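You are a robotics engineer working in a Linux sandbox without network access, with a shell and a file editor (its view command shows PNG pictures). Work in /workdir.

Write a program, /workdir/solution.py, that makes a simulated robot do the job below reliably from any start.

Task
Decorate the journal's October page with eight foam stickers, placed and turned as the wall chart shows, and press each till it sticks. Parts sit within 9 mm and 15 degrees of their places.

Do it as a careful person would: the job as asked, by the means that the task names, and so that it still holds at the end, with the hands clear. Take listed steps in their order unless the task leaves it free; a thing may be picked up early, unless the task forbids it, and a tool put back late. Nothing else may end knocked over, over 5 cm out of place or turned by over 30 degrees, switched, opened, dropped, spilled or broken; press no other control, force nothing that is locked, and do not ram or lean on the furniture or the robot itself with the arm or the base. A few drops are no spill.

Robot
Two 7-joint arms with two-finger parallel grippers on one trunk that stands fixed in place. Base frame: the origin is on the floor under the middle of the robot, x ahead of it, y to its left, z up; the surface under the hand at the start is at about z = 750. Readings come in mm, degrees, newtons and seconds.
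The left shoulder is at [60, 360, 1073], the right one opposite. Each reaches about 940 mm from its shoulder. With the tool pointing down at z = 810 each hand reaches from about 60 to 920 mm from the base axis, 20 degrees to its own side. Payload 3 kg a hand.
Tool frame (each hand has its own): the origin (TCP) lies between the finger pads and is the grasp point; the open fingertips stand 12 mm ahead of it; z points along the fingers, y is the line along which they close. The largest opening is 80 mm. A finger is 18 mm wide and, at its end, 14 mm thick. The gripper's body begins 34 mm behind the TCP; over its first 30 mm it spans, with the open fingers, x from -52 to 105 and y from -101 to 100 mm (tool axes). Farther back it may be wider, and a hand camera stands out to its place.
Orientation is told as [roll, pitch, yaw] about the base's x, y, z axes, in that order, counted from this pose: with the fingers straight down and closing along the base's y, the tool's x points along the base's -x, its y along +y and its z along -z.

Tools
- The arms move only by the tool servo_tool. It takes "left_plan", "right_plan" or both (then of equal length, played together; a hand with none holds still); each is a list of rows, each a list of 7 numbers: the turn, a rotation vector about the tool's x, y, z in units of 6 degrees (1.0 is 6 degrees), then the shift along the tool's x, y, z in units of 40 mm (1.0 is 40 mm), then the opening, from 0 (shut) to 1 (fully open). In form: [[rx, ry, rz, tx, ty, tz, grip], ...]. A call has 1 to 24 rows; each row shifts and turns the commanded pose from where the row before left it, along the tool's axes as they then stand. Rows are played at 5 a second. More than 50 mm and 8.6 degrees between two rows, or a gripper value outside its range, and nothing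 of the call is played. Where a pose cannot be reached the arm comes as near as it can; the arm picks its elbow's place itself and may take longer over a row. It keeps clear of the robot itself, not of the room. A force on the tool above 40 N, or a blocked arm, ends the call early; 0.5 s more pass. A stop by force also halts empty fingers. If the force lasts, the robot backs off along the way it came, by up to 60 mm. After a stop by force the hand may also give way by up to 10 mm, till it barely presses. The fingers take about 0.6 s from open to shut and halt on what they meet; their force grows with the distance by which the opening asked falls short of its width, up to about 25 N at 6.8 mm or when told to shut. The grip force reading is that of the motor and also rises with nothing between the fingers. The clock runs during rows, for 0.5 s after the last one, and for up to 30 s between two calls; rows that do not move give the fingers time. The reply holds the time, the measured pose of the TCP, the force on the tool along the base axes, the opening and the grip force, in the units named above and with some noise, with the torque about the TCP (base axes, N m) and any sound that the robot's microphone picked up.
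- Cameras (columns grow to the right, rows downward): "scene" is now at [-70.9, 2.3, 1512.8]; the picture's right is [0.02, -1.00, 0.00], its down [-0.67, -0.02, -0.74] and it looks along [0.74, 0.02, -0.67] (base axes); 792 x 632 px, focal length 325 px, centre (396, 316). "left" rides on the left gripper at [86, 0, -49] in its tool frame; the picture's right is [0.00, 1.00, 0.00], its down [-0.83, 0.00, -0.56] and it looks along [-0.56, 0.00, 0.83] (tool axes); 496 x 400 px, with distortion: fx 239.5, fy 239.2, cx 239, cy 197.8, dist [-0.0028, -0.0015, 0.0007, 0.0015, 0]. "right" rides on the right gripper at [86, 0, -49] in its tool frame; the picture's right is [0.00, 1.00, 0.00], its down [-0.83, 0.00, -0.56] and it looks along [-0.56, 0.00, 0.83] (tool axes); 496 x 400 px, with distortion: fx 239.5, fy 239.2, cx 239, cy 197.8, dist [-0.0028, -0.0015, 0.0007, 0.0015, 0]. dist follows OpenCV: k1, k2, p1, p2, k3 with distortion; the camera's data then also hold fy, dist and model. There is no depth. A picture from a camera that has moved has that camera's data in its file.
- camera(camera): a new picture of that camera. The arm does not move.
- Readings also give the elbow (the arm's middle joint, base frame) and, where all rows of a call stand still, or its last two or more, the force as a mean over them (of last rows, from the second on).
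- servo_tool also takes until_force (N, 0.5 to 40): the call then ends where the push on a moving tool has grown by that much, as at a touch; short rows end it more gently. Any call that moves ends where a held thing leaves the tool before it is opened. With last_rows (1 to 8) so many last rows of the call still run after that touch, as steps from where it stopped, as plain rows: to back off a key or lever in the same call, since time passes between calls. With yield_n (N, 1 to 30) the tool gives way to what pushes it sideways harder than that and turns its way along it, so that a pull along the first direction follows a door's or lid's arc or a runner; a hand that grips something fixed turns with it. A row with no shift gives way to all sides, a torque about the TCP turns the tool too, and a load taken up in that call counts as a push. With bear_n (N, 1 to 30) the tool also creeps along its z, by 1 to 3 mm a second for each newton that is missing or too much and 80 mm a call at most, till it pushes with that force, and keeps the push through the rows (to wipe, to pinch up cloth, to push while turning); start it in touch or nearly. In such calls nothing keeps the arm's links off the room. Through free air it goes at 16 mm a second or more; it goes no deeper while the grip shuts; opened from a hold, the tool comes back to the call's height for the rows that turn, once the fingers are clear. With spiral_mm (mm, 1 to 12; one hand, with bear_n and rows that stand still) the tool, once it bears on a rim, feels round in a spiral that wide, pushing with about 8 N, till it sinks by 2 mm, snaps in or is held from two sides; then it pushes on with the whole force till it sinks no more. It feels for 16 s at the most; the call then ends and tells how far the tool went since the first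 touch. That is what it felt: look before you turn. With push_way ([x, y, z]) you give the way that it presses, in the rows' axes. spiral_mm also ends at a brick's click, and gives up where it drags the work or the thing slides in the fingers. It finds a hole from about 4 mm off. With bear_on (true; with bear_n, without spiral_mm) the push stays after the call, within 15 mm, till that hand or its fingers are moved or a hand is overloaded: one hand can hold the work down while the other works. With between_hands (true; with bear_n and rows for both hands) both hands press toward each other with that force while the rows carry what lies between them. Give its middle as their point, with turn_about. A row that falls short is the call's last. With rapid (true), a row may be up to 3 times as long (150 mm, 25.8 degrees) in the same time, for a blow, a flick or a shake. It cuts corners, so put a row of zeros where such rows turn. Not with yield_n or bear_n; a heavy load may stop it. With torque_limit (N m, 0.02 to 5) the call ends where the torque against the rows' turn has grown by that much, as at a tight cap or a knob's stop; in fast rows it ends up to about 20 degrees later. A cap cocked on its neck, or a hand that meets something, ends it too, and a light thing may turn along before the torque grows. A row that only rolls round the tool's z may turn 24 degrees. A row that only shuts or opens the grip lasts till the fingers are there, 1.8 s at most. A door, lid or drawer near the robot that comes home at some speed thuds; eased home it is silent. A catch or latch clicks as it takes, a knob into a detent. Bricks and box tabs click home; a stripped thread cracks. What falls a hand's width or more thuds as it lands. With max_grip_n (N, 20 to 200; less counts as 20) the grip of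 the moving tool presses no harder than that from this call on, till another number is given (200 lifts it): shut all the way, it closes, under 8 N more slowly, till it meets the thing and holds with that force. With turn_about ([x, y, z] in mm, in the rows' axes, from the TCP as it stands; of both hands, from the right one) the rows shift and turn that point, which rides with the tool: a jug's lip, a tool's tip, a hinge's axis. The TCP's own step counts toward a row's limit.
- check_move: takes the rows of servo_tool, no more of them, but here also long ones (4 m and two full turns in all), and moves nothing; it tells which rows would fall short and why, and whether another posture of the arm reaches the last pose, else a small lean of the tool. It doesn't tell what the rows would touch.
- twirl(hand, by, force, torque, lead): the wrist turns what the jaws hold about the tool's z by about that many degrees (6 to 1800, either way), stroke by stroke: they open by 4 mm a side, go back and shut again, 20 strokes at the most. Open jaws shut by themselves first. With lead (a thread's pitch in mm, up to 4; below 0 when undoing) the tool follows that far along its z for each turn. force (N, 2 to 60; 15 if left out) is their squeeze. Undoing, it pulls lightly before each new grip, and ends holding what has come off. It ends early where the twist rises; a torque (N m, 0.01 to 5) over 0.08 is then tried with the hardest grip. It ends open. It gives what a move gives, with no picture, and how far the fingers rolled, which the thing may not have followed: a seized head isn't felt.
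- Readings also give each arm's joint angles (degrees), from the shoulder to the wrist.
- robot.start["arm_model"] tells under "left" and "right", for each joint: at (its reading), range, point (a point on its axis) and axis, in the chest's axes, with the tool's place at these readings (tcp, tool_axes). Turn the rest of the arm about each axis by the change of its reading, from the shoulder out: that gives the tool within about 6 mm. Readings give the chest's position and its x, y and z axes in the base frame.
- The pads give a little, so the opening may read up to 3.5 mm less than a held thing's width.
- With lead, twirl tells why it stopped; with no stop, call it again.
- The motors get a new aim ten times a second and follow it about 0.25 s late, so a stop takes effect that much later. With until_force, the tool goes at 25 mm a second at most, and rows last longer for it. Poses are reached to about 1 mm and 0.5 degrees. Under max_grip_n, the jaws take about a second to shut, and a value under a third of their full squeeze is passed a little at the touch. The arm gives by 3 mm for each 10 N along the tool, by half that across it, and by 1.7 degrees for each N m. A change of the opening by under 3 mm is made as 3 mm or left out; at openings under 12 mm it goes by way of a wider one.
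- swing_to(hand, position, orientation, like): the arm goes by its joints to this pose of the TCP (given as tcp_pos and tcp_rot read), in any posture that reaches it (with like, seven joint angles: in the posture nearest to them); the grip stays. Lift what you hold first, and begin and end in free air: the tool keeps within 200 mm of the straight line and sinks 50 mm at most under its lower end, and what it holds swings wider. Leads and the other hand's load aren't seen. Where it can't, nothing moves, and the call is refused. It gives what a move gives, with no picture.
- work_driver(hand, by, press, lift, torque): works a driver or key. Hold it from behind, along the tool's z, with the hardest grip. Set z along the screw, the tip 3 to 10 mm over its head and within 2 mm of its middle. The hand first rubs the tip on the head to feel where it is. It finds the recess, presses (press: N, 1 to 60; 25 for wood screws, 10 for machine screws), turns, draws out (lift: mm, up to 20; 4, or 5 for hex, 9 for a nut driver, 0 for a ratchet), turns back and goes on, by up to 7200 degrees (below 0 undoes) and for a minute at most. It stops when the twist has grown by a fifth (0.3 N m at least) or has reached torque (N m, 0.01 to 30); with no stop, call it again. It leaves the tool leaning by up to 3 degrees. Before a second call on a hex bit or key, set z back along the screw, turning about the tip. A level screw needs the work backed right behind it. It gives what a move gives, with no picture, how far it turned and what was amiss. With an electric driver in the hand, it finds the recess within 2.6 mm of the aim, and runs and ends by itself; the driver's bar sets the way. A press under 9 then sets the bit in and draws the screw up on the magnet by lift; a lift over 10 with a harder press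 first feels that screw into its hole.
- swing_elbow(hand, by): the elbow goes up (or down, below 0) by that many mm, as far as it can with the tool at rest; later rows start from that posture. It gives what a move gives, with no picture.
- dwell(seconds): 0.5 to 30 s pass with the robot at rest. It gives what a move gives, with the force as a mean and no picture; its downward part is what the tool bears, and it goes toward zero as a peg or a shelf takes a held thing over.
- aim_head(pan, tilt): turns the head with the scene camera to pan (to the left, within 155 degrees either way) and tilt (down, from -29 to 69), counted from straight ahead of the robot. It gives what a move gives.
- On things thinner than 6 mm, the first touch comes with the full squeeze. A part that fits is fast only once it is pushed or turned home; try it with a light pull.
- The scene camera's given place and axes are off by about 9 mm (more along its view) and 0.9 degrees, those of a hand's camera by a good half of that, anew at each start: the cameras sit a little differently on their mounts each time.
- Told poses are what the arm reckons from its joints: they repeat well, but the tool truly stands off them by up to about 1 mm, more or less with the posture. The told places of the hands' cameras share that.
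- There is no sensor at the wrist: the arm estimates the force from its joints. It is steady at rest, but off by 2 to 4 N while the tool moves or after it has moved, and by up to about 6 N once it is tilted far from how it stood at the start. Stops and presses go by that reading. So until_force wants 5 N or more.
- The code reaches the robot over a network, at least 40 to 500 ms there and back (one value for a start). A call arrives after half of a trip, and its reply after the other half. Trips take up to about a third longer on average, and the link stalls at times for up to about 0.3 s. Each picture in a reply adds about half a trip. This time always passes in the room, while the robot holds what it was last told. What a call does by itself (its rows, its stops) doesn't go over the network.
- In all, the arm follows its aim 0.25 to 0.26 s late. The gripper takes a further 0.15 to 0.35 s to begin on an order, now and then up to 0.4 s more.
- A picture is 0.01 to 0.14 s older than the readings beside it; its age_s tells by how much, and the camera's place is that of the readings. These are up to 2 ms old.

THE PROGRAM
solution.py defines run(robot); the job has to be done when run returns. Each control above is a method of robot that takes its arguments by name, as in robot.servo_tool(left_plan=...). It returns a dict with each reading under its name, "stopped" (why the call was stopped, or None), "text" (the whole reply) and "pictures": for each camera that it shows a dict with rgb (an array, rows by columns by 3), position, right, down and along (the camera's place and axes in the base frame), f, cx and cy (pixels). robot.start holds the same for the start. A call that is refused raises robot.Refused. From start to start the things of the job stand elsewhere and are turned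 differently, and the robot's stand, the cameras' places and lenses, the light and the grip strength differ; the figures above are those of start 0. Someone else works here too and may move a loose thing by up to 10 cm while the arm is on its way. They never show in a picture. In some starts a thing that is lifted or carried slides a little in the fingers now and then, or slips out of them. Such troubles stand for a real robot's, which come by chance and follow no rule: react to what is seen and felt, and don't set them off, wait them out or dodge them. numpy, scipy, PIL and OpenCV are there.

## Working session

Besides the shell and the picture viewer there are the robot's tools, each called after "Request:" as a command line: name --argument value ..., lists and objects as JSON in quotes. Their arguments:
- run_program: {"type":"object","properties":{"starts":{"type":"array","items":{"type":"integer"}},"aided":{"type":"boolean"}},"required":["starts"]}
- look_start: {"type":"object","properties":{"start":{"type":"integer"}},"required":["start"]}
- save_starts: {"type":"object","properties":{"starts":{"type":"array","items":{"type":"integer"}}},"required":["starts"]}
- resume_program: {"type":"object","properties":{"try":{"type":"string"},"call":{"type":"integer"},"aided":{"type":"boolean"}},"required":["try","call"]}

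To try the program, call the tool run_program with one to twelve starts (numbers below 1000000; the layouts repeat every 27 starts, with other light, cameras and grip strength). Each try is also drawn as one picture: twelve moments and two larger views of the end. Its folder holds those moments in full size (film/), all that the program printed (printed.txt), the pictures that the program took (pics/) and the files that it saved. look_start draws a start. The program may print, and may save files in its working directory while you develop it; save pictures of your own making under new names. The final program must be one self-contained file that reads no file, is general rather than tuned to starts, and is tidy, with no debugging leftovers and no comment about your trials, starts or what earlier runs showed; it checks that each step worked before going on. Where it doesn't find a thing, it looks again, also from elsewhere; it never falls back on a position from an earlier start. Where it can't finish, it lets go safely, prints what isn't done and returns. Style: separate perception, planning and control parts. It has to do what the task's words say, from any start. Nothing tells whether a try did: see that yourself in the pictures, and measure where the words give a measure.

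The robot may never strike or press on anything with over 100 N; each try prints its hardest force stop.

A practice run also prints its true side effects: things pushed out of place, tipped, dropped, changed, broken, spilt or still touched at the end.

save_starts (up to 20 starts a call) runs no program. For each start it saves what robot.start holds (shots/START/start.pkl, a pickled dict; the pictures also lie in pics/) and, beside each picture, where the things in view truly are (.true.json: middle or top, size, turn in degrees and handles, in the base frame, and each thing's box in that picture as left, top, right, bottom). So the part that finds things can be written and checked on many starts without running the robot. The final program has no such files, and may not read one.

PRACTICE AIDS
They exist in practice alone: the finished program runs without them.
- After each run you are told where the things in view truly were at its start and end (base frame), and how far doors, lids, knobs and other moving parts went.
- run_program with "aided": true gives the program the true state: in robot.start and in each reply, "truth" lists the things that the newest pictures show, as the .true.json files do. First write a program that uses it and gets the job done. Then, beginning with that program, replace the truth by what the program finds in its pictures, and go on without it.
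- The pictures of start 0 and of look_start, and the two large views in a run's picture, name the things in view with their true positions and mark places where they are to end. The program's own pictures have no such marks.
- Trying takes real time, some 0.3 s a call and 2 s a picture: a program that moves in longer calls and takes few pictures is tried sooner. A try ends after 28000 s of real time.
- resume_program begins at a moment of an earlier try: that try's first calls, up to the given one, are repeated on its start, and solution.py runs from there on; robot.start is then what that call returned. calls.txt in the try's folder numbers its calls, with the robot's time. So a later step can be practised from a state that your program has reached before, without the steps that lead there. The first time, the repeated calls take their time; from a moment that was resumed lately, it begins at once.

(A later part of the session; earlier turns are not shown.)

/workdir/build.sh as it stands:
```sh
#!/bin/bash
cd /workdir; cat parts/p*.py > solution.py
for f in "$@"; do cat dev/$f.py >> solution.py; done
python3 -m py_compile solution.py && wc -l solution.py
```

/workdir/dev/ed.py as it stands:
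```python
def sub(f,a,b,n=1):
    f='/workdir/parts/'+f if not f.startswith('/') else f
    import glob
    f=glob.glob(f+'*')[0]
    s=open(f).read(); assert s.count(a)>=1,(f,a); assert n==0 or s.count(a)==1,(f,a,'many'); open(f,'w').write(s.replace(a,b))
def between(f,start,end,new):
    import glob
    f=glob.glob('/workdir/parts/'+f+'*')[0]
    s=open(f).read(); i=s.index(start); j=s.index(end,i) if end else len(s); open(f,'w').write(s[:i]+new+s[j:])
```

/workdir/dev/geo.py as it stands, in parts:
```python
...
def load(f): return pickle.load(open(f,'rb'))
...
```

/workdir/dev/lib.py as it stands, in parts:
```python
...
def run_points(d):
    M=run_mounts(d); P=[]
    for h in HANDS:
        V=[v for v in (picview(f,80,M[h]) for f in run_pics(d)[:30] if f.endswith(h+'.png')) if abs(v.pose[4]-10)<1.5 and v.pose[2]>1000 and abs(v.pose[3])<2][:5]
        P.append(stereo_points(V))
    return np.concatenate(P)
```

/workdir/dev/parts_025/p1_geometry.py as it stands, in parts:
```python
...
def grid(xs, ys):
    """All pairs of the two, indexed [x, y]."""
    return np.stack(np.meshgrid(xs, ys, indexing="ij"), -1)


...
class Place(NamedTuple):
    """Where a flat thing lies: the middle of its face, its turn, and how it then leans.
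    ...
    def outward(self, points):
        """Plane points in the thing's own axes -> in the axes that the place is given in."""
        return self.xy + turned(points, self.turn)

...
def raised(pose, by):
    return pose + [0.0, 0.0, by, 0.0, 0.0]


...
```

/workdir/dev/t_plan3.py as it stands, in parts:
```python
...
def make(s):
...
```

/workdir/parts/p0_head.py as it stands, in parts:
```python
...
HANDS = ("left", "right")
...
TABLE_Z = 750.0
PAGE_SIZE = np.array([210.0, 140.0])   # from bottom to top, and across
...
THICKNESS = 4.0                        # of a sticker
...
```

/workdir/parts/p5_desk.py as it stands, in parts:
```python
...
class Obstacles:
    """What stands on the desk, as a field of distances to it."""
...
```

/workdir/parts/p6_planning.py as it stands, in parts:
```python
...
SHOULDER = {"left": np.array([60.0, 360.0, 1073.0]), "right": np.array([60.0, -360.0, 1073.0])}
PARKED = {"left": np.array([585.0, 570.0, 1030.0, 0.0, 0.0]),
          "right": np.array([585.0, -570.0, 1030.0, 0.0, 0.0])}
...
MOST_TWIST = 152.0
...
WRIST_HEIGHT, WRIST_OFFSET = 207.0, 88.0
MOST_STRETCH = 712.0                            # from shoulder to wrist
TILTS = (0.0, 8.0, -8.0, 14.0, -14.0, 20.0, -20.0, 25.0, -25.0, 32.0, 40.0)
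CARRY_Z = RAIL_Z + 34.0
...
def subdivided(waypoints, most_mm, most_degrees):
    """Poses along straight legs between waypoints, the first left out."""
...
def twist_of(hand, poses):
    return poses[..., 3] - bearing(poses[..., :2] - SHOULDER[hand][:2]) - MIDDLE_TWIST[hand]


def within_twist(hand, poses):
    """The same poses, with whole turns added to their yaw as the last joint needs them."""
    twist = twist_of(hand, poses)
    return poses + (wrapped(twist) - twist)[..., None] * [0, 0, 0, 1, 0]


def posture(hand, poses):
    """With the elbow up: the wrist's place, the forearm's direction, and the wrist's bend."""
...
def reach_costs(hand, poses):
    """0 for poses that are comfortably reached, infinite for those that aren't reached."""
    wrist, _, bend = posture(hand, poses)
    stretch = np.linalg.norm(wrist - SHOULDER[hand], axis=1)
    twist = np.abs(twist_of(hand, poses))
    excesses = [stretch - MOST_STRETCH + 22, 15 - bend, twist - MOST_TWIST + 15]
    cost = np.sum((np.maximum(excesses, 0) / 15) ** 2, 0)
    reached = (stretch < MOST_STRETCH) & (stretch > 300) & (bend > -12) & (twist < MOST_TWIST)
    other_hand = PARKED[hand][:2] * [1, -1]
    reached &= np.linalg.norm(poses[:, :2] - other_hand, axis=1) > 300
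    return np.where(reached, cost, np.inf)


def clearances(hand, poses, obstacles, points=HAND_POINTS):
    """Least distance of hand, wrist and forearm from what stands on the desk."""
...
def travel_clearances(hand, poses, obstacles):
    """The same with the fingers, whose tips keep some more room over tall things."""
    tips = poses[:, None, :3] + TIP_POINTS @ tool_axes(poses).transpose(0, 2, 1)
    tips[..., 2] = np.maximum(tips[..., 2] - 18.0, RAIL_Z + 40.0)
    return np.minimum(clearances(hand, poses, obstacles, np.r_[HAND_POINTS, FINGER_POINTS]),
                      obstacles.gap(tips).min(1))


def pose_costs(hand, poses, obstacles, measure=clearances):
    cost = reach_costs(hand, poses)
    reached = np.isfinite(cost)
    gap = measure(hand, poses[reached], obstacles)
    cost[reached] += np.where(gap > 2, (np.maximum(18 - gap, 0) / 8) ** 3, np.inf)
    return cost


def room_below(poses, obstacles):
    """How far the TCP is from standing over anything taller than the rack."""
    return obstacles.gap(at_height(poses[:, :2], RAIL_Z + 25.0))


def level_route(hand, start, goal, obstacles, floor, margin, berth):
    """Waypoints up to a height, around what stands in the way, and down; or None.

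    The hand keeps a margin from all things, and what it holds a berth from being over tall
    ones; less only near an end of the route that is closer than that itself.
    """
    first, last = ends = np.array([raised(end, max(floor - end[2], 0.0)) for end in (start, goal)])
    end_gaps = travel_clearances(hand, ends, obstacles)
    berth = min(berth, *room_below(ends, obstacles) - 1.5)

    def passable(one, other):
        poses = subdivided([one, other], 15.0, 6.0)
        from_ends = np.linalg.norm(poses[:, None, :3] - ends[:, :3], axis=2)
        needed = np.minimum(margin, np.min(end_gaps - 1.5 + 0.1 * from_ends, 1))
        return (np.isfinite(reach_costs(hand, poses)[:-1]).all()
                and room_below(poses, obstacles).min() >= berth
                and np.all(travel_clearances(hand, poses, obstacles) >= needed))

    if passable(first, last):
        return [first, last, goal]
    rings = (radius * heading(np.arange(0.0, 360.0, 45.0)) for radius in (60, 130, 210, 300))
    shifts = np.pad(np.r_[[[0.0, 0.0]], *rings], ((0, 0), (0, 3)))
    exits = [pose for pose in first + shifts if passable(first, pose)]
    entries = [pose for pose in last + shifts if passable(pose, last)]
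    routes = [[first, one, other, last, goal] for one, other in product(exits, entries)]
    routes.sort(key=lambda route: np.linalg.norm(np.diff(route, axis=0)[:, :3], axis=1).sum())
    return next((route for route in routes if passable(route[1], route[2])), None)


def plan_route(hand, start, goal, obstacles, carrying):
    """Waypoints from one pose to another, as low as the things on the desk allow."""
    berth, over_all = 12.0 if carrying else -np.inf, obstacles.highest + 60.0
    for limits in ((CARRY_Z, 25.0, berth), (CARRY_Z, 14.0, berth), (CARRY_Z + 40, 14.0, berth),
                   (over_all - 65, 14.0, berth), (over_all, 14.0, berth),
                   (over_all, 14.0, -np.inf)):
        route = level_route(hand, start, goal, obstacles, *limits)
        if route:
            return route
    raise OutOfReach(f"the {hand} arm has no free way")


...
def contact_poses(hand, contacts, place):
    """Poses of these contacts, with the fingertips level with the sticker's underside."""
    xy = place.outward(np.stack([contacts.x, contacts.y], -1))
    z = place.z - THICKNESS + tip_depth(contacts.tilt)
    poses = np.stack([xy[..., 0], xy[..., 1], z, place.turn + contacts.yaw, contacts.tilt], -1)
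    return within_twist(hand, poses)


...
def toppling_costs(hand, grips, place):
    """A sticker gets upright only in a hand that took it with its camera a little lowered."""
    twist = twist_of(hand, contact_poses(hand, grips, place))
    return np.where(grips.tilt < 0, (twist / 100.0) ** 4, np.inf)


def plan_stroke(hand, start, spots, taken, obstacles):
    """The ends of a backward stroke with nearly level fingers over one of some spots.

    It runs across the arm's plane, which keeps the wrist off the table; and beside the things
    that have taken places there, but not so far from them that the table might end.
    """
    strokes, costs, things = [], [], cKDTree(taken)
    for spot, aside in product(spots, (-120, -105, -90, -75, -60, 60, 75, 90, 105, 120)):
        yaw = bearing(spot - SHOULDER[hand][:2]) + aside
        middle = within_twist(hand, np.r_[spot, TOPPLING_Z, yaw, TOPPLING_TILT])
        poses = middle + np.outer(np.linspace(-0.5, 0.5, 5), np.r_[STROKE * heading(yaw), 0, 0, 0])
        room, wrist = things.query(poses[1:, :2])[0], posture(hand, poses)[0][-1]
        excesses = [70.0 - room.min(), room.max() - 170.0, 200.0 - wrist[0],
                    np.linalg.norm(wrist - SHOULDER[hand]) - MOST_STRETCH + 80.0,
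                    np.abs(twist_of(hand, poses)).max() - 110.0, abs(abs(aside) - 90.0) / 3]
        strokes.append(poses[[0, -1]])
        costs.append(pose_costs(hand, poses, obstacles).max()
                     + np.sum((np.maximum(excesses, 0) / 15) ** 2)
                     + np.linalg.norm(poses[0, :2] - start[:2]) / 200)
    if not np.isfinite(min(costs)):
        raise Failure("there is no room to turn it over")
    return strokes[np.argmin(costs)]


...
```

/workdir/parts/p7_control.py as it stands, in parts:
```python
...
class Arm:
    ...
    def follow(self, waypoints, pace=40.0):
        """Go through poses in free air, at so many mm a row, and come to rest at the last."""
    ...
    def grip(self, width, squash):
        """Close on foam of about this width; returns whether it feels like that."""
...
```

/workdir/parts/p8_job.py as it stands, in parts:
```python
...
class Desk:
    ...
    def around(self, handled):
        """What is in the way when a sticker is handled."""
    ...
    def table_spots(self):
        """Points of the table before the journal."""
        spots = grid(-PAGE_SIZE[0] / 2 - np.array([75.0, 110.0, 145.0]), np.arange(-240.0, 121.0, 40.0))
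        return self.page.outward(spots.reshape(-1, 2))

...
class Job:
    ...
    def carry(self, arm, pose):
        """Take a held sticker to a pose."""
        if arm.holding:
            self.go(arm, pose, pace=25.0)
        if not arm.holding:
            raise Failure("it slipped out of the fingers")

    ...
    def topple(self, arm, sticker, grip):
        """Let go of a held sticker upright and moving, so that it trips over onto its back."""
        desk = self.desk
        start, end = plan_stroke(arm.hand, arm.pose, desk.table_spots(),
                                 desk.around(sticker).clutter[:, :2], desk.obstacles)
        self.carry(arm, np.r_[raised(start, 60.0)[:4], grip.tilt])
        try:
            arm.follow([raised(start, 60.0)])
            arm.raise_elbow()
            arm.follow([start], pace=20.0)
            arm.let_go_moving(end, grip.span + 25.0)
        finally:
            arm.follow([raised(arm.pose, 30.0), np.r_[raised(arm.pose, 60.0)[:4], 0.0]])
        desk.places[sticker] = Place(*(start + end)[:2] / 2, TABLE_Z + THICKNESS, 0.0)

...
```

```bash
cd /workdir && ls dev runs && cat dev/debug.py && cat dev/e17.py && cat dev/sum.sh && cat dev/t_plan3.py && cat dev/t_pens.py
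```

```text
dev:
base.py
brief.py
crop.py
debug.py
e1.py
e10.py
e11.py
e12.py
e13.py
e14.py
e15.py
e16.py
e17.py
e2.py
e3.py
e4.py
e5.py
e6.py
e7.py
e8.py
e9.py
ed.py
errlog.py
errs.py
fin.py
geo.py
grips.py
knock.py
lib.py
mont.py
outl.pkl
parts_024
parts_025
picof.py
presslog.py
set.pkl
sum.sh
t_alt.py
t_back.py
t_back2.py
t_cal.py
t_cal2.py
t_cal3.py
t_cal4.py
t_cal5.py
t_cal6.py
t_cal7.py
t_cal8.py
t_chart.py
t_chart0.py
t_close.py
t_desk.py
t_draw.py
t_far.py
t_fit.py
t_gq.py
t_layer.py
t_lean.py
t_lolly.py
t_match.py
t_match2.py
t_out.py
t_pads.py
t_pens.py
t_plan.py
t_plan2.py
t_plan3.py
t_set.py
t_shape.py
t_stereo.py
t_straw.py
t_tall.py

runs:
003_start3
004_start0
005_start0
006_start0
007_start0
008_start0
009_start0
010_start0
010_start10
010_start14
010_start19
010_start2
010_start21
010_start24
010_start28
010_start3
010_start6
010_start8
010_start9
011_start0
011_start19
011_start2
011_start21
011_start3
012_start0
013_start5
014_start44
014_start5
015_start0
015_start44
015_start5
016_start0
016_start2
016_start44
016_start5
017_start0
017_start44
017_start5
018_start0
018_start44
018_start5
019_start0
019_start2
019_start3
019_start6
020_start0
020_start2
020_start3
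020_start6
021_start108
021_start99
022_start0
022_start2
023_start1001
023_start1002
023_start1003
023_start1004
024_start1005
024_start1006
024_start1007
024_start1008
024_start1009
024_start1010
024_start1011
024_start1012
024_start1013
024_start1014
024_start1015
024_start1016
025_start0
025_start10
025_start14
025_start21
025_start24
025_start3
025_start6
025_start9
026_start0
026_start10
026_start14
026_start2
026_start21
026_start24
026_start3
026_start6
027_start0
027_start10
027_start14
027_start21
027_start24
027_start3


# ---- development logging ----
import json, pickle, time, traceback
_LOG = open('log.txt', 'w')
_S = {'t': 0.0, 'truth': {}, 'fresh': {}, 'n': 0, 'depth': 0, 'job': None, 'calls': 0}
_NAMES = ['ice cream', 'donut', 'ice lolly', 'macaron', 'strawberry', 'cupcake', 'cheesecake', 'chocolate cake']
np.set_printoptions(linewidth=200, suppress=True, precision=1)
def _log(*a):
    print('%6.1f c%-4d' % (_S['t'], _S['calls']), '  ' * _S['depth'], *a, file=_LOG, flush=True)
def _name(k):
    j = _S['job']
    return _NAMES[j.stickers.index(k)] if j and k in j.stickers else '?'
def _fmt(v):
    if isinstance(v, Sticker): return _name(v)
    if isinstance(v, Place): return '(%.1f %.1f %.1f %.1f' % tuple(v[:4]) + (' lean %.0f %.0f)' % v[4:] if v.lean else ')')
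    if isinstance(v, Arm): return v.hand
    if isinstance(v, np.record): return '<x%.1f y%.1f yaw%.0f t%.0f d%.1f o%.1f w%.1f c%.1f>' % tuple(v)
    if isinstance(v, np.recarray): return 'contacts'
    if isinstance(v, np.ndarray): return str(v) if v.size < 7 else 'arr'
    if isinstance(v, (float, np.floating)): return '%.2f' % v
    if isinstance(v, (tuple, list)): return '[' + ' '.join(map(_fmt, v[:8])) + ']'
    if isinstance(v, Pattern): return v.layer
    if isinstance(v, (View, Obstacles)): return type(v).__name__
    if isinstance(v, dict): return 'dict'
    return str(v)
def _trace(cls, name, enter=True, after=None):
    inner = getattr(cls, name)
    def outer(self, *a, **k):
        if enter: _log(name, *map(_fmt, a)); _S['depth'] += 1
        try:
            r = inner(self, *a, **k)
        except Exception as e:
            _log('!!', name, type(e).__name__, e); raise
        finally:
            if enter: _S['depth'] -= 1
        if after: _log(' ' + name, *([] if enter else map(_fmt, a)), '->', _fmt(r), after(self, r, *a))
        return r
    setattr(cls, name, outer)
def _true(k, place):
    t = _S['fresh'].get('foam %s sticker' % _name(k))
    if not t: return ''
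    if k.up is k.back or t['tilt'] > 90: return 'TRUE back %s yaw %s tilt %s' % (t['centre'], t['yaw'], t['tilt'])
    p = _tplace(k, t); a = _S['job'].arms[_S['job'].working]
    return 'TRUE %s tilt %s err(hand axes) %s %.0f' % (_fmt(p), t['tilt'], turned(place.xy - p.xy, -a.pose[3]), wrapped(place.turn - p.turn))
_DT = [-10, 0, 20, 0, 0, -20, 0, 20]
def _tplace(k, t):
    dt = _DT[_S['job'].stickers.index(k)]; o = turned(k.face.outline, dt)
    return Place(*(t['centre'][:2] - turned((o.min(0) + o.max(0)) / 2, t['yaw'] + 90)), t['centre'][2] + 2, wrapped(t['yaw'] + 90 + dt))
def _armstate(a): return '%s pose %s F %s open %.1f asked %.1f sq %.1f elbow %s' % (a.hand, a.pose, a.force, a.opening, a.asked_opening, a.squeeze, np.int32(a.joints)) + ' z%.0f' % a.elbow[2]
for _n in ('prepare', 'bring_to_goal', 'fasten', 'inspect', 'transfer', 'pick', 'lay', 'press', 'let_go', 'withdraw', 'hunt', 'topple', 'feel_page'): _trace(Job, _n)
_trace(Job, 'calibrate', False, lambda s, r, a: '%s bias %s' % (np.round(a.mount, 2), a.biases[-1]))
_trace(Job, 'locate', False, lambda s, r, k: 'off %s %s' % (_fmt(s.offset(k)), _true(k, r)))
_trace(Job, 'stickers_around', False, lambda s, r, p: len(r))
_trace(Job, 'confirm', False, lambda s, r, k, p: '')
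_trace(Job, 'last_look', False, lambda s, r, a, k, l: _true(k, r))
_trace(Job, 'grip_as_held', False, lambda s, r, a, k, g: _true(k, hand_place(a.pose)))
_trace(Job, 'note_rack', False, lambda s, r, *a: '%s rails %s' % (_fmt(s.desk.rack.place), s.desk.rack.rails))
_trace(Job, 'note_page', False, lambda s, r, *a: '%s %s %s' % (s.working, _fmt(s.desk.page), [(t['centre'], t['yaw']) for n, t in _S['fresh'].items() if n == 'bullet journal']))
for _n in ('grip', 'press_down', 'feel_down', 'swing_home', 'let_go_moving'): _trace(Arm, _n, False, lambda s, r, *a: _armstate(s))
_note, _look, _play, _init, _plan = Arm.note, Arm.look, Arm.play, Job.__init__, plan_transfer
def _n2(self, reply):
    _S['t'] = reply.get('t', _S['t']); _S['truth'].update({t['name']: t for t in reply.get('truth') or []}); _note(self, reply)
Arm.note = _n2
def _p2(self, steps, **o):
    _S['calls'] += -(-len(steps) // 24)
    r = _play(self, steps, **o)
    if r and 'as was asked' not in r: _log('STOP', r[:70], _armstate(self))
    return r
Arm.play = _p2
def _l2(self):
    _S['calls'] += 1
    robot = self.robot
    class Tap:
        def camera(_, **k):
            r = robot.camera(**k); _S['fresh'] = {t['name']: t for t in r.get('truth') or []}; return r
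    self.robot = Tap()
    try: v = _look(self)
    finally: self.robot = robot
    print(json.dumps([_S['calls'], self.hand, self.opening, {n: [t['centre'], t['yaw'], t['tilt']] for n, t in _S['fresh'].items() if n.startswith('foam')}]), file=_TRUTH, flush=True)
    print(self.hand, self.biases[-1].round(2).tolist(), self.pose.round(0).tolist(), file=_BIAS, flush=True)
    return v
_BIAS = open('bias.txt', 'w'); _TRUTH = open('truth.txt', 'w')
Arm.look = _l2
_rise = Arm.raise_elbow
def _r2(self):
    z = self.elbow[2]; _S['calls'] += int(z < SHOULDER[self.hand][2] + 100)
    try: _rise(self)
    finally: _log('raise_elbow %.0f' % z, _armstate(self))
Arm.raise_elbow = _r2
def _i2(self, robot):
    _init(self, robot); _S['job'] = self
Job.__init__ = _i2
def plan_transfer(*a):
    r = _plan(*a); _log('plan', _fmt(r)); return r


_VARIANTS = [(-8, 80, 36), (-14, 80, 36), (0, 80, 36), (-14, 80, 48), (-8, 80, 24), (-20, 80, 36)]
def run(robot):
    global toppling_costs, TOPPLING_TILT, STROKE_PACE, STROKE, MOST_VAIN_HUNTS, places_to_look
    job = Job(robot); job.prepare(); desk = job.desk; out = open('fin.txt', 'w')
    rng = np.random.default_rng(int(abs(robot.start['left_tcp_pos'][0]) * 10)); n = rng.integers(6)
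    places_to_look = lambda middle, old=places_to_look: old(middle)[:3]
    strokes = []; inner = Arm.let_go_moving
    def spy(self, goal, opening): strokes.append((self.pose.copy(), goal)); inner(self, goal, opening)
    Arm.let_go_moving = spy
    def truth(k): return _S['truth'].get('foam %s sticker' % _name(k)) if 0 else _S['fresh'].get('foam %s sticker' % _name(k))
    for i in rng.permutation(8)[:4]:
        k = job.stickers[i]; face, back = k.face, k.back; print(_name(k)[:5], end=': ', file=out)
        for attempt in range(4):
            pick, TOPPLING_TILT, STROKE_PACE = v = _VARIANTS[n % 6]; n += 1; STROKE = 4.9 * STROKE_PACE
            toppling_costs = lambda hand, grips, place: np.where(grips.tilt == pick, (twist_of(hand, contact_poses(hand, grips, place)) / 100.0) ** 4, np.inf)
            try:
                if not attempt: job.locate(k)
                was = k.up; strokes.clear(); dropped = False
                if k.up is face: k.face, k.back = back, face
                try:
                    for m in range(3):
                        job.transfer(k, np.inf)
                        if k in job.lost: break
                        k.face, k.back = face, back; job.locate(k)
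                        if k.up is face: k.face, k.back = back, face
                except Failure as f:
                    print('%d/%d/%d FAIL(%s)' % (*v, str(f)[:30]), end=' ', file=out, flush=True); job.let_go()
                finally: k.face, k.back = face, back
                job.locate(k); t = truth(k)
                if strokes:
                    a, b = strokes[0]; d = turned(desk.places[k].xy - a[:2], -a[3])
                    print('%d/%d/%d %s%s @%.0f,%.0f' % (*v, 'flip' if k.up is not was else 'NO', '' if t and (t['tilt'] > 90) == (k.up is back) else '?', *d), end=' | ', file=out, flush=True)
            except Failure as f:
                print('%d/%d/%d LOST' % v, _S['truth'].get('foam %s sticker' % _name(k), {}).get('tilt'), end=' | ', file=out, flush=True); job.let_go(); break
        print(file=out, flush=True)
    job.withdraw()
#!/bin/bash
# sum.sh RUN : short summary of each try of a run
for d in /workdir/runs/$1_*; do echo "== ${d##*/} $(head -1 $d/fin.txt 2>/dev/null) | $(sed -n 2p $d/fin.txt 2>/dev/null | cut -c1-160)"; python3 /workdir/dev/brief.py $d/log.txt '!! (lay|pick|press|hunt|park|travel|plan|prepare|withdraw|let_go)|  hunt| hunt [a-z]+( [a-z]+)?$|swing' | cut -c1-${2:-110} | head -${3:-14}; done
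exec(open('/workdir/dev/lib.py').read())
import time, json
M,(st,lett)=run_chart('/workdir/runs/024_start1011')
P0=np.load('view/pts0.npy'); P0=P0[(P0[:,2]>773)&(P0[:,0]<760)&((P0[:,1]>20)|(P0[:,1]<-200))]
DT=[-10,0,20,0,0,-20,0,20]
def layout(s):
    T={}
    for f in glob.glob(f'shots/{s}/pics/*.true.json'):
        for t in json.load(open(f))['things']: T[t['name']]=t
    for n,ref in (('pink highlighter cap',(675,135)),('grey fineliner cap',(704,147)),('thermal printer',(642,-280)),('magenta gel pen cap',(658,103)),('black fineliner cap',(669,79))):
        if n in T: d=np.array(T[n]['centre'][:2])-ref; break
    S=[T.get('foam %s sticker'%n) for n in NAMES]
    return d,S
REL=np.array([(68,0),(-60,56),(0,56),(68,56),(-60,0),(-60,-56),(0,0),(0,-56.)])
def make(s):
    d,S=layout(s); j=[i for i,t in enumerate(S) if t]
    if not j: return None
    j=j[0]; yaw=S[j]['yaw']+90; c=np.array(S[j]['centre'][:2])-turned(REL[j],yaw)
    rack=at_height(c+turned(grid(np.arange(-75,85,1.5),np.arange(-80,80,1.5)).reshape(-1,2),yaw),783.)
    D=Desk(Obstacles(np.r_[P0+np.r_[d,0],rack]),Place(605+d[0],230+d[1],757.,0))
    D.places={k:Place(*(c+turned(r-(turned(k.outline,dt).min(0)+turned(k.outline,dt).max(0))/2,yaw)),782.,yaw+dt) for k,r,dt in zip(st,REL,DT)}; D.rack=Rack(D.places)
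    J=Job.__new__(Job); J.desk=D; J.stickers=st; J.lettering=lett; J.working=None; J.penalties=defaultdict(float)
    return J,d,c,yaw
if __name__=='__main__':
  for s in map(int,sys.argv[1:]) if len(sys.argv)>1 else range(27):
    m=make(s)
    if not m: print(s,'no truth'); continue
    J,d,c,yaw=m; D=J.desk; txt='%2d dy%4.0f rack %.0f,%.0f '%(s,d[1],*c); t0=time.time()
    for k,n in zip(st,NAMES):
        txt+='| '+n[:2]+n[4]+' '
        for i in range(4):
            try: ch,rest=J.plan_move(k,np.inf)
            except Failure as e: txt+='FAIL '; break
            J.working=ch.hand; g=ch.contact
            txt+='%s%.0f/%.0f/%.0f%s:%.0f '%(ch.hand[0].upper(),g.yaw%180,g.tilt,g.depth,'@%.0f'%a if abs(a:=heading(g.yaw%180)@[g.x,g.y])>7 else '',ch.cost)
            D.places[k]=rest or D.page.carrying(k.goal)
            if not rest: break
    print(txt,flush=True)
import sys; sys.path.insert(0,'/workdir/dev')
from lib import *
for s,legs in ((3,[('right',[449,113,943,-37,15],[816,-217,936,-82,25]),('right',[816,-217,936,-82,25],[639,83,936,-52,25]),('right',[639,83,936,-52,25],[464,-85,936,-52,25]),('right',[464,-85,936,-52,25],[634,-87,937,-52,25]),('right',[464,-256,937,-52,25],[715,134,936,173,25])]),
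   (21,[('left',[423,228,943,-113,15],[733,-23,943,-128,15]),('left',[733,-23,943,-128,15],[592,260,943,-128,15]),('left',[417,61,943,-128,15],[586,61,943,-128,15]),('left',[417,-109,943,-128,15],[757,232,943,-128,15]),('left',[757,232,943,-128,15],[586,-109,943,-128,15]),('left',[586,-109,943,-128,15],[757,61,944,-128,15]),('right',list(PARKED['right']),[655,144,914,0,0]),('right',[655,144,914,0,0],[655,105,914,0,0]),('right',[655,105,914,0,0],[763,-90,944,0,5])])):
    d=f'runs/025_start{s}'; P=run_points(d); O=Obstacles(P); print(s,'highest',O.highest)
    T=P[P[:,2]>TABLE_Z+110]; T=T[np.abs(T[:,1])<250]; T=T[T[:,0]<850]
    print(' tall pts',len(T),T.min(0),T.max(0))
    for h,a,b in legs:
        r=plan_route(h,np.array(a,float),np.array(b,float),O,False)
        ps=subdivided([np.array(a,float)]+r,10,4)
        c=clearances(h,ps,O,np.r_[HAND_POINTS,FINGER_POINTS]); tips=clearances(h,ps,O,box_surface((-9,-54,-4),(9,54,12)))
        print(' ',h,a,b,'\n      ',[x.round(0).tolist() for x in r[1:-1]],'clear %.1f tips %.1f at'%(c.min(),tips.min()),ps[tips.argmin()].round(0))
```

```bash
cd /workdir && grep -n "free way" runs/027_start14/log.txt | head -3; grep -n "free way" runs/027_start21/log.txt | head -3; n=$(grep -n "free way" runs/027_start14/log.txt | head -1 | cut -d: -f1); sed -n "$((n-14)),$((n+6))p" runs/027_start14/log.txt | cut -c1-230; echo; n=$(grep -n "free way" runs/027_start21/log.txt | head -1 | cut -d: -f1); sed -n "$((n-14)),$((n+6))p" runs/027_start21/log.txt | cut -c1-230; cat dev/lib.py
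```

```text
102: 365.8 c185       !! topple OutOfReach the left arm has no free way
103: 365.8 c185     !! transfer OutOfReach the left arm has no free way
117: 407.3 c206       !! topple OutOfReach the left arm has no free way
211: 812.2 c383     !! withdraw OutOfReach the left arm has no free way
 329.6 c167     !! transfer Impasse no grip on it is within reach and clear of other things
 329.6 c167   let_go
 332.9 c170    note_rack View (777.2 17.8 778.0 1.8) -> None (777.2 17.9 778.0 1.8) rails [-54.9   5.7  74.1]
 332.9 c170    locate ice cream -> (875.9 16.7 767.9 -6.1 lean 1 43) off [405.68 6.69] 
 335.8 c172    note_rack View (777.2 17.9 778.0 1.8) -> None (777.6 18.6 778.0 1.9) rails [-54.9   5.7  74.1]
 335.8 c172    locate cupcake -> (723.8 -44.8 782.0 -19.1) off [464.07 19.62] 
 335.8 c172   transfer cupcake inf
 335.8 c172     plan [[-0.31 left <x-0.3 y1.7 yaw288 t-14 d5.0 o33.6 w30.6 c-0.3>] None]
 335.8 c172     pick left cupcake <x-0.3 y1.7 yaw288 t-14 d5.0 o33.6 w30.6 c-0.3>
 345.9 c176        last_look left cupcake [7.00 12.00] -> (723.8 -46.0 782.0 -19.0) 
 350.8 c178        feel_down [724.1 -44.4 787.8 -91.  -14. ] 11.00 -> False left pose [724.1 -44.6 788.4 -91.2 -13.9] F [-0.1 -0.4  0.1] open 42.9 asked 42.6 sq 0.0 elbow [  1  70  43  67 -37  50 -49] z1120
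 353.2 c179       STOP stopped in row 7 (left hand): the held thing left the tool; the comman left pose [724.1 -44.5 788.5 -91.2 -13.9] F [-0.1 -0.3  0. ] open 23.0 asked 24.6 sq 19.2 elbow [  1  70  43  67 -37  50 -49] z1120
 363.7 c184        grip 30.58 6.00 -> True left pose [724.1 -44.5 788.5 -91.2 -13.9] F [-0.1 -0.2  0. ] open 28.3 asked 27.8 sq 1.1 elbow [  1  70  43  67 -37  50 -49] z1120
 365.8 c185     topple left cupcake <x-0.3 y1.7 yaw288 t-14 d5.0 o33.6 w30.6 c-0.3>
 365.8 c185       !! topple OutOfReach the left arm has no free way
 365.8 c185     !! transfer OutOfReach the left arm has no free way
 365.8 c185   let_go
 379.8 c192    note_rack View (777.6 18.6 778.0 1.9) -> None (777.6 18.4 778.0 2.0) rails [-54.9   5.7  74.1]
 379.8 c192   hunt cupcake
 389.8 c198      confirm tint (723.7 -44.6 782.0 -18.4) -> (723.9 -44.4 783.1 -18.2 lean -1 -2) 
 389.8 c198    locate cupcake -> (723.9 -44.4 782.0 -18.2) off [463.70 18.76] 

 770.8 c365     pick left ice cream <x-3.8 y-5.6 yaw270 t-14 d0.0 o45.8 w45.7 c2.1>
 779.7 c369        last_look left ice cream [7.00 12.00] -> (540.8 242.8 761.0 0.4) 
 783.2 c371        feel_down [537.1 237.1 770.8 -89.6 -14. ] 4.00 4.50 -> True left pose [536.9 237.4 771.7 -89.6 -13.7] F [-1.1  2.6  2.3] open 54.7 asked 54.8 sq 0.0 elbow [-22  30  30 138  -5  13 -79] z1308
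 785.1 c372       STOP stopped in row 6 (left hand): the held thing left the tool; the comman left pose [536.8 237.3 771.8 -89.6 -13.7] F [-1.2  2.4  2. ] open 41.8 asked 41.2 sq 1.2 elbow [-22  30  30 138  -5  13 -79] z1308
 787.0 c373        grip 45.72 4.50 -> True left pose [536.8 237.4 771.8 -89.6 -13.7] F [-1.2  2.4  1.9] open 42.2 asked 41.2 sq 2.3 elbow [-22  30  30 138  -5  13 -79] z1308
 788.6 c374     topple left ice cream <x-3.8 y-5.6 yaw270 t-14 d0.0 o45.8 w45.7 c2.1>
 798.6 c377       raise_elbow 1090 left pose [ 448.5  383.6  866.3 -118.4   79.9] F [ 0.7 -0.1 -1.1] open 42.2 asked 41.2 sq 2.5 elbow [-114  -21  141  153  -85   67  -10] z1343
 802.5 c379        let_go_moving [ 336.   176.8  806.  -118.5   80. ] 70.82 -> None left pose [ 335.7  176.1  806.1 -118.7   80. ] F [0.9 0.6 0.4] open 71.2 asked 70.8 sq 0.1 elbow [-77 -40 144 140 -37  69 -20] z1270
 808.3 c381   hunt ice cream
 808.3 c381     !! hunt Impasse it wasn't found
 808.3 c381   !! locate Impasse it wasn't found
 808.3 c381   let_go
 811.0 c382   withdraw
 811.0 c382     let_go
 812.2 c383     !! withdraw OutOfReach the left arm has no free way
import glob, pickle, sys
exec(''.join(open(f).read() for f in sorted(glob.glob('/workdir/parts/p*.py'))))
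STARTS=(0,2,3,6,8,9,10,14,19,21,24,28)
NAMES=['ice cream','donut','ice lolly','macaron','strawberry','cupcake','cheesecake','chocolate cake']
def oldview(f,hand,mount=np.zeros(4)):
    p=pickle.load(open(f,'rb')); L=p['last']
    R=Rotation.from_euler('xyz',L[hand+'_tcp_rot'],degrees=True).as_matrix()@np.diag([-1.,1,-1])
    v=View(p,L[hand+'_grip_width'],mount); v.truth={t['name']:t for t in p['truth'] or []}
    return v
def chart_of(s):
    for t in (s,s+4,0):
        if t not in STARTS: continue
        v=oldview(f'/workdir/runs/010_start{t}/chartC.pkl','left'); c=find_chart_frame(v)
        if c is not None: return v,c,read_chart(v,c)
np.set_printoptions(linewidth=200,suppress=True,precision=2)
def newview(f,mount=np.zeros(4)):
    p,tcp,axes,op,truth,pose=pickle.load(open(f,'rb'))
    v=View(p,op,mount); v.truth={t['name']:t for t in truth or []}; v.pose=pose; return v
import json
def picview(f,opening=80.,mount=np.zeros(4)):
    p=json.load(open(f[:-4]+'.json')); p['rgb']=cv2.imread(f)[...,::-1]
    C=np.array([p['right'],p['down'],p['along']]); s,c=np.sin(np.radians(34.2)),np.cos(np.radians(34.2))
    axes=C.T@np.array([[0,1,0],[-c,0,-s],[-s,0,c]])
    v=View(p,opening,mount)
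    v.pose=np.r_[v.tcp,bearing(axes[:2,1])-90,np.degrees(np.arcsin(axes[2,0]))]; return v
def run_chart(d):
    """mounts and chart of a run folder"""
    M={}; chart=None
    for h in HANDS:
        for f in [f for f in sorted(glob.glob(f'{d}/pics/*_{h}.png')) if '/000_' not in f][:8]:
            v=picview(f)
            if v.pose[4]>-40: break
            if h not in M:
                mk={s:pad_marks(v,s) for s in (-1,1)}; m=measure_mount(v,mk) if all(mk.values()) else None
                if m is not None: M[h]=m
            if h=='left' and v.tcp[0]>800 and chart is None:
                c=find_chart_frame(v); chart=read_chart(v,c) if c is not None else None
        M.setdefault(h,np.zeros(4))
    return M,chart
def run_pics(d):
    import os
    return sorted((f for f in glob.glob(d+'/pics/*.png') if '/000_' not in f),key=lambda f:int(os.path.basename(f).split('_')[0]))
def run_mounts(d):
    import re
    return {m.group(1):np.array(m.group(2).split(),float) for m in (re.search(r'calibrate (\w+) -> None \[([^\]]*)\]',l) for l in open(d+'/log.txt')) if m}
def run_points(d):
    M=run_mounts(d); P=[]
    for h in HANDS:
        V=[v for v in (picview(f,80,M[h]) for f in run_pics(d)[:30] if f.endswith(h+'.png')) if abs(v.pose[4]-10)<1.5 and v.pose[2]>1000 and abs(v.pose[3])<2][:5]
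        P.append(stereo_points(V))
    return np.concatenate(P)
```

```bash
cd /workdir && cat > dev/t_route.py <<'EOF'
import sys,time; sys.path.insert(0,'/workdir/dev')
from lib import *
import os
def obst(d):
    f='/tmp/pts_'+os.path.basename(d)+'.npy'
    if not os.path.exists(f): np.save(f,run_points(d))
    return Obstacles(np.load(f))
if __name__=='__main__':
    O=obst('runs/027_start14'); print('highest',O.highest)
    a=np.array([724.1,-44.5,805.5,-91.2,-13.9])
    for z in (805,812,830,852,880,910,940,970):
        p=a.copy(); p[2]=z
        print(z,reach_costs('left',p[None]),travel_clearances('left',p[None],O),clearances('left',p[None],O),room_below(p[None],O), np.linalg.norm(posture('left',p[None])[0]-SHOULDER['left']))
    for g in (PARKED['left'],np.array([448.5,200,866.3,-118.4,-14])):
        t=time.time()
        try: print(plan_route('left',a,g,O,False))
        except Failure as e: print(e)
        print(time.time()-t)
EOF
python3 dev/t_route.py; sed -n 110,125p runs/027_start14/log.txt | cut -c1-200; grep -n "" runs/027_start14/calls.txt | sed -n 172,178p | cut -c1-200
```

```text
highest 902.0
805 [0.] [19.59] [42.01] [19.] 670.9621387454491
812 [0.] [26.52] [49.01] [19.] 670.2101837428718
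830 [0.] [31.12] [67.01] [19.] 668.6063055007095
852 [0.] [31.61] [75.76] [19.] 667.2947060158441
880 [0.] [59.11] [81.41] [19.] 666.6635541238653
910 [0.] [88.91] [89.31] [19.] 667.2809523968355
940 [0.] [100.31] [100.31] [19.] 669.2331083257625
970 [0.] [99.79] [99.79] [19.] 672.5085153836537
[array([724.1, -44.5, 812. , -91.2, -13.9]), array([594.1, -44.5, 812. , -91.2, -13.9]), array([ 585.,  270., 1030.,    0.,    0.]), array([ 585.,  570., 1030.,    0.,    0.]), array([ 585.,  570., 1030.,    0.,    0.])]
0.1526024341583252
[array([724.1, -44.5, 812. , -91.2, -13.9]), array([664.1, -44.5, 812. , -91.2, -13.9]), array([ 448.5,  200. ,  866.3, -118.4,  -14. ]), array([ 448.5,  200. ,  866.3, -118.4,  -14. ]), array([ 448.5,  200. ,  866.3, -118.4,  -14. ])]
0.060512542724609375
 389.8 c198     plan [[-0.63 left <x0.2 y0.1 yaw288 t0 d5.0 o33.6 w30.6 c-1.1>] None]
 389.8 c198     pick left cupcake <x0.2 y0.1 yaw288 t0 d5.0 o33.6 w30.6 c-1.1>
 396.1 c201        last_look left cupcake [7.00 12.00] -> (723.8 -45.2 782.0 -18.8) 
 400.9 c203        feel_down [724.  -45.2 786.  -90.8   0. ] 11.00 -> False left pose [724.  -45.3 785.5 -90.6   0.1] F [-0.2 -0.5 -0.4] open 42.9 asked 42.6 sq 0.0 elbow [ 11  71  37  56 -40  63 -44]
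 403.2 c204       STOP stopped in row 7 (left hand): the held thing left the tool; the comman left pose [724.  -45.4 785.9 -90.8   0.1] F [-0.2 -0.4 -0.1] open 22.0 asked 24.6 sq 16.9 elbow [ 11  71  
 405.3 c205        grip 30.58 6.00 -> True left pose [724.  -45.4 785.9 -90.8   0. ] F [-0.2 -0.5 -0.4] open 26.4 asked 24.6 sq 4.0 elbow [ 11  71  37  56 -40  63 -44] z1109
 407.3 c206     topple left cupcake <x0.2 y0.1 yaw288 t0 d5.0 o33.6 w30.6 c-1.1>
 407.3 c206       !! topple OutOfReach the left arm has no free way
 407.3 c206     !! transfer OutOfReach the left arm has no free way
 407.3 c206   let_go
 420.9 c213    note_rack View (777.6 18.4 778.0 2.0) -> None (777.6 18.4 778.0 2.0) rails [-54.9   5.7  74.1]
 420.9 c213   hunt cupcake
 431.0 c219      confirm tint (723.7 -44.4 782.0 -18.0) -> (723.9 -44.0 783.1 -17.8 lean -1 -1) 
 431.0 c219    locate cupcake -> (723.9 -44.0 782.0 -17.8) off [463.40 18.39] 
 431.0 c219   transfer cupcake inf
 431.0 c219     plan [[0.68 left <x-0.3 y1.7 yaw288 t-14 d5.0 o33.6 w30.6 c-0.3>] None]
172:172 335.9 s camera
173:173 341.6 s servo_tool
174:174 342.9 s servo_tool
175:175 345.9 s servo_tool
176:176 346.0 s camera
177:177 348.0 s servo_tool
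178:178 350.8 s servo_tool
```

```bash
cd /workdir && cp -r parts dev/parts_027 && python3 - <<'EOF'
exec(open('/workdir/dev/ed.py').read())
sub('p6','''    excesses = [stretch - MOST_STRETCH + 22, 15 - bend, twist - MOST_TWIST + 15]
    cost = np.sum((np.maximum(excesses, 0) / 15) ** 2, 0)
    reached = (stretch < MOST_STRETCH) & (stretch > 300) & (bend > -12) & (twist < MOST_TWIST)
''','''    excesses = [stretch - MOST_STRETCH + 22, LEAST_STRETCH + 22 - stretch, 15 - bend,
                twist - MOST_TWIST + 15]
    cost = np.sum((np.maximum(excesses, 0) / 15) ** 2, 0)
    reached = (LEAST_STRETCH < stretch) & (stretch < MOST_STRETCH)
    reached &= (bend > -12) & (twist < MOST_TWIST)
''')
sub('p6','MOST_STRETCH = 712.0                            # from shoulder to wrist','LEAST_STRETCH, MOST_STRETCH = 300.0, 712.0      # from shoulder to wrist')
sub('p6','''    The hand keeps a margin from all things, and what it holds a berth from being over tall
    ones; less only near an end of the route that is closer than that itself.
    """''','''    The hand keeps a margin from all things, and what it holds a berth from being over tall
    ones. Near an end of the route, it need not do better than that end itself.
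    """''')
sub('p6','''    berth = min(berth, *room_below(ends, obstacles) - 1.5)

    def passable(one, other):
        poses = subdivided([one, other], 15.0, 6.0)
        from_ends = np.linalg.norm(poses[:, None, :3] - ends[:, :3], axis=2)
        needed = np.minimum(margin, np.min(end_gaps - 1.5 + 0.1 * from_ends, 1))
        return (np.isfinite(reach_costs(hand, poses)[:-1]).all()
''','''    berth = min(berth, *room_below(ends, obstacles) - 1.5)
    strained = np.isinf(reach_costs(hand, ends))

    def passable(one, other):
        poses = subdivided([one, other], 15.0, 6.0)
        from_ends = np.linalg.norm(poses[:, None, :3] - ends[:, :3], axis=2)
        needed = np.minimum(margin, np.min(end_gaps - 1.5 + 0.1 * from_ends, 1))
        excused = np.any(from_ends[:, strained] < 100.0, 1)
        return (np.all(np.isfinite(reach_costs(hand, poses)) | excused)
''')
sub('p6','''                   (over_all, 14.0, -np.inf)):''','''                   (over_all, 14.0, -np.inf), (CARRY_Z + 40, 5.0, -np.inf)):''')
sub('p6','''    """A sticker gets upright only in a hand that took it with its camera a little lowered."""
    twist = twist_of(hand, contact_poses(hand, grips, place))
    return np.where(grips.tilt < 0, (twist / 100.0) ** 4, np.inf)
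''','''    """A sticker doesn't get upright in a hand that took it with its camera raised."""
    twist = twist_of(hand, contact_poses(hand, grips, place))
    return np.where(grips.tilt <= 0, (twist / 100.0) ** 4, np.inf)


def upright_over(poses):
    """Where the hand is tilted before a stroke, and raised again after it."""
    return raised(poses, 60.0) * [1, 1, 1, 1, 0]
''')
sub('p6','''        costs.append(pose_costs(hand, poses, obstacles).max()
''','''        costs.append(pose_costs(hand, np.r_[poses, upright_over(poses)], obstacles).max()
''')
sub('p8','''        self.carry(arm, np.r_[raised(start, 60.0)[:4], grip.tilt])''','''        self.carry(arm, upright_over(start))''')
sub('p8','''            arm.follow([raised(arm.pose, 30.0), np.r_[raised(arm.pose, 60.0)[:4], 0.0]])
        desk.places[sticker] = Place(*(start + end)[:2] / 2, TABLE_Z + THICKNESS, 0.0)''','''            arm.follow([raised(arm.pose, 30.0), upright_over(arm.pose)])
        desk.places[sticker] = Place(*(0.6 * start + 0.4 * end)[:2], TABLE_Z + THICKNESS, 0.0)''')
sub('p8','''        spots = grid(-PAGE_SIZE[0] / 2 - np.array([75.0, 110.0, 145.0]), np.arange(-240.0, 121.0, 40.0))
        return self.page.outward(spots.reshape(-1, 2))''','''        ahead = -PAGE_SIZE[0] / 2 - np.array([75.0, 110.0, 145.0])
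        return self.page.outward(grid(ahead, np.arange(-240.0, 121.0, 40.0)).reshape(-1, 2))''')
EOF
cat > dev/t_stroke.py <<'EOF'
exec(open('/workdir/dev/t_plan3.py').read().split("if __name__")[0])
for s in range(27):
    m=make(s)
    if not m: continue
    J,d,c,yaw=m; D=J.desk; txt='%2d page %.0f,%.0f '%(s,*D.page.xy)
    for h in HANDS:
        for src in ([*c,812,0,0],[*D.page.xy,812,0,0]):
            src=within_twist(h,np.array(src,float))
            try:
                a,b=plan_stroke(h,src,D.table_spots(),D.around(None).clutter[:,:2],D.obstacles)
                txt+='| %s %.0f,%.0f>%.0f,%.0f '%(h[0],*a[:2],*b[:2])
                if np.isfinite(reach_costs(h,src[None])[0]): plan_route(h,src,upright_over(a),D.obstacles,True)
                plan_route(h,upright_over(b),PARKED[h],D.obstacles,False)
            except Failure as e: txt+='FAIL '+str(e)
    print(txt,flush=True)
EOF
python3 dev/t_stroke.py; python3 - <<'EOF'
import sys; sys.path.insert(0,'/workdir/dev')
from t_route import *
O=obst('runs/027_start21'); print(plan_route('left',np.array([336,176,866,-118,0.]),PARKED['left'],O,False))
EOF
```

```text
 0 page 605,230 | l 448,235>402,65 | l 448,235>402,65 | r 471,-44>379,104 | r 471,-44>379,104 
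 1 page 605,230 | l 448,235>402,65 | l 448,235>402,65 | r 471,-44>379,104 | r 471,-44>379,104 
 2 page 605,130 | l 431,127>349,-27 | l 426,170>354,10 | r 479,-139>371,-1 | r 469,-65>381,85 
 3 page 605,130 | l 431,127>349,-27 | l 426,170>354,10 | r 479,-139>371,-1 | r 469,-65>381,85 
 4 page 605,180 | l 439,213>341,67 | l 439,213>341,67 | r 485,-84>365,44 | r 470,-55>380,95 
 5 page 605,130 | l 431,127>349,-27 | l 426,170>354,10 | r 479,-139>371,-1 | r 469,-65>381,85 
 6 page 605,230 | l 448,235>402,65 | l 448,235>402,65 | r 471,-44>379,104 | r 471,-44>379,104 
 7 page 605,180 | l 439,213>341,67 | l 439,213>341,67 | r 485,-84>365,44 | r 470,-55>380,95 
 8 page 605,280 | l 446,245>404,75 | l 446,245>404,75 | r 492,24>358,136 | r 492,24>358,136 
 9 page 605,230 | l 448,235>402,65 | l 448,235>402,65 | r 471,-44>379,104 | r 471,-44>379,104 
10 page 605,330 | l 458,291>392,129 | l 458,291>392,129 | r 317,179>463,81 | r 317,179>463,81 
11 page 605,180 | l 439,213>341,67 | l 439,213>341,67 | r 485,-84>365,44 | r 470,-55>380,95 
12 page 605,280 | l 446,245>404,75 | l 446,245>404,75 | r 492,24>358,136 | r 492,24>358,136 
13 page 605,230 | l 448,235>402,65 | l 448,235>402,65 | r 471,-44>379,104 | r 471,-44>379,104 
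14 page 605,330 | l 458,291>392,129 | l 458,291>392,129 | r 355,182>495,78 | r 355,182>495,78 
15 page 605,230 | l 448,235>402,65 | l 448,235>402,65 | r 471,-44>379,104 | r 471,-44>379,104 
16 page 605,280 | l 446,245>404,75 | l 446,245>404,75 | r 492,24>358,136 | r 492,24>358,136 
17 page 605,130 | l 431,127>349,-27 | l 426,170>354,10 | r 479,-139>371,-1 | r 469,-65>381,85 
18 page 605,230 | l 448,235>402,65 | l 448,235>402,65 | r 471,-44>379,104 | r 471,-44>379,104 
19 page 605,180 | l 439,213>341,67 | l 439,213>341,67 | r 485,-84>365,44 | r 470,-55>380,95 
20 page 605,230 | l 448,235>402,65 | l 448,235>402,65 | r 471,-44>379,104 | r 471,-44>379,104 
21 page 605,280 | l 446,245>404,75 | l 446,245>404,75 | r 492,24>358,136 | r 492,24>358,136 
22 page 605,180 | l 439,213>341,67 | l 439,213>341,67 | r 485,-84>365,44 | r 470,-55>380,95 
23 page 605,230 | l 448,235>402,65 | l 448,235>402,65 | r 471,-44>379,104 | r 471,-44>379,104 
24 page 655,130 | l 491,161>389,19 | l 491,161>389,19 | r 529,-98>421,38 | r 548,-38>402,58 
25 page 605,230 | l 448,235>402,65 | l 448,235>402,65 | r 471,-44>379,104 | r 471,-44>379,104 
26 page 605,230 | l 448,235>402,65 | l 448,235>402,65 | r 471,-44>379,104 | r 471,-44>379,104 
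[array([ 336.,  176.,  866., -118.,    0.]), array([ 396.,  176.,  866., -118.,    0.]), array([ 585.,  510., 1030.,    0.,    0.]), array([ 585.,  570., 1030.,    0.,    0.]), array([ 585.,  570., 1030.,    0.,    0.])]
```

```bash
cd /workdir && cat dev/knock.py dev/fin.py && ./build.sh debug knock fin
```

```text
def _survey(job, pose):
    """page and stickers relative to it, from a fixed pose of the left hand"""
    arm = job.travel('left', pose); v = arm.look()
    if not job.note_page(v): return None
    out = {}
    for k in job.stickers:
        if job.desk.on_page(job.desk.places[k]):
            s = k.pattern.search(v, job.desk.places[k], 14, 30)
            if s: job.desk.places[k] = s.place; out[k] = s.place.relative_to(job.desk.page)
    return out

def _knock(job, sign, pace=45.0):
    """knock the journal along x; returns each sticker's slip"""
    desk = job.desk; arm = job.arms['left']
    job.see_page(); arm.set_opening(80)
    def watch(): return aimed_poses(np.r_[desk.page.xy, PAGE_Z], 215.0, [0.0], [20.0])[0]
    before = _survey(job, watch()); p0 = desk.page
    start = desk.page.outward([-sign * (105 + 9 + 62), 55.0])
    at = np.r_[start, TABLE_Z + 12 + 2.0, 0.0, 0.0]
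    job.travel('left', raised(at, 50)); arm.set_opening(0.0); arm.follow([raised(at, 10)]); arm.follow([at], 4.0)
    stop = arm.shift(np.r_[sign * 80.0 * heading(desk.page.turn), 0], pace, rest=0)
    arm.shift(np.r_[-sign * 8.0, 0, 0], 8); arm.shift(-DOWN * 50, 25); arm.set_opening(80)
    desk.page_moved_to(Place(p0.x + sign * 20, *p0[1:])); job.see_page()
    after = _survey(job, watch())
    slips = {k: (after[k].xy - before[k].xy, wrapped(after[k].turn - before[k].turn)) for k in before if k in after}
    return slips, 'page moved %s %.1f %s' % (desk.page.xy - p0.xy, desk.page.turn - p0.turn, stop or '')

_run = run
def run(robot):
    _run(robot); job = _S['job']; out = open('fin.txt', 'w')
    print('t %.0f' % _S['t'], 'moves', [job.moves[k] for k in job.stickers], file=out, flush=True)
    try:
        slips, text = _knock(job, -1)
        print(text, ' '.join('%s %.1f' % (_name(k)[:5], np.linalg.norm(s[0])) for k, s in slips.items()), file=out, flush=True)
        job.see_page(); job.withdraw()
    except Exception as e:
        print('knock failed', repr(e), file=out, flush=True)
2209 solution.py
```

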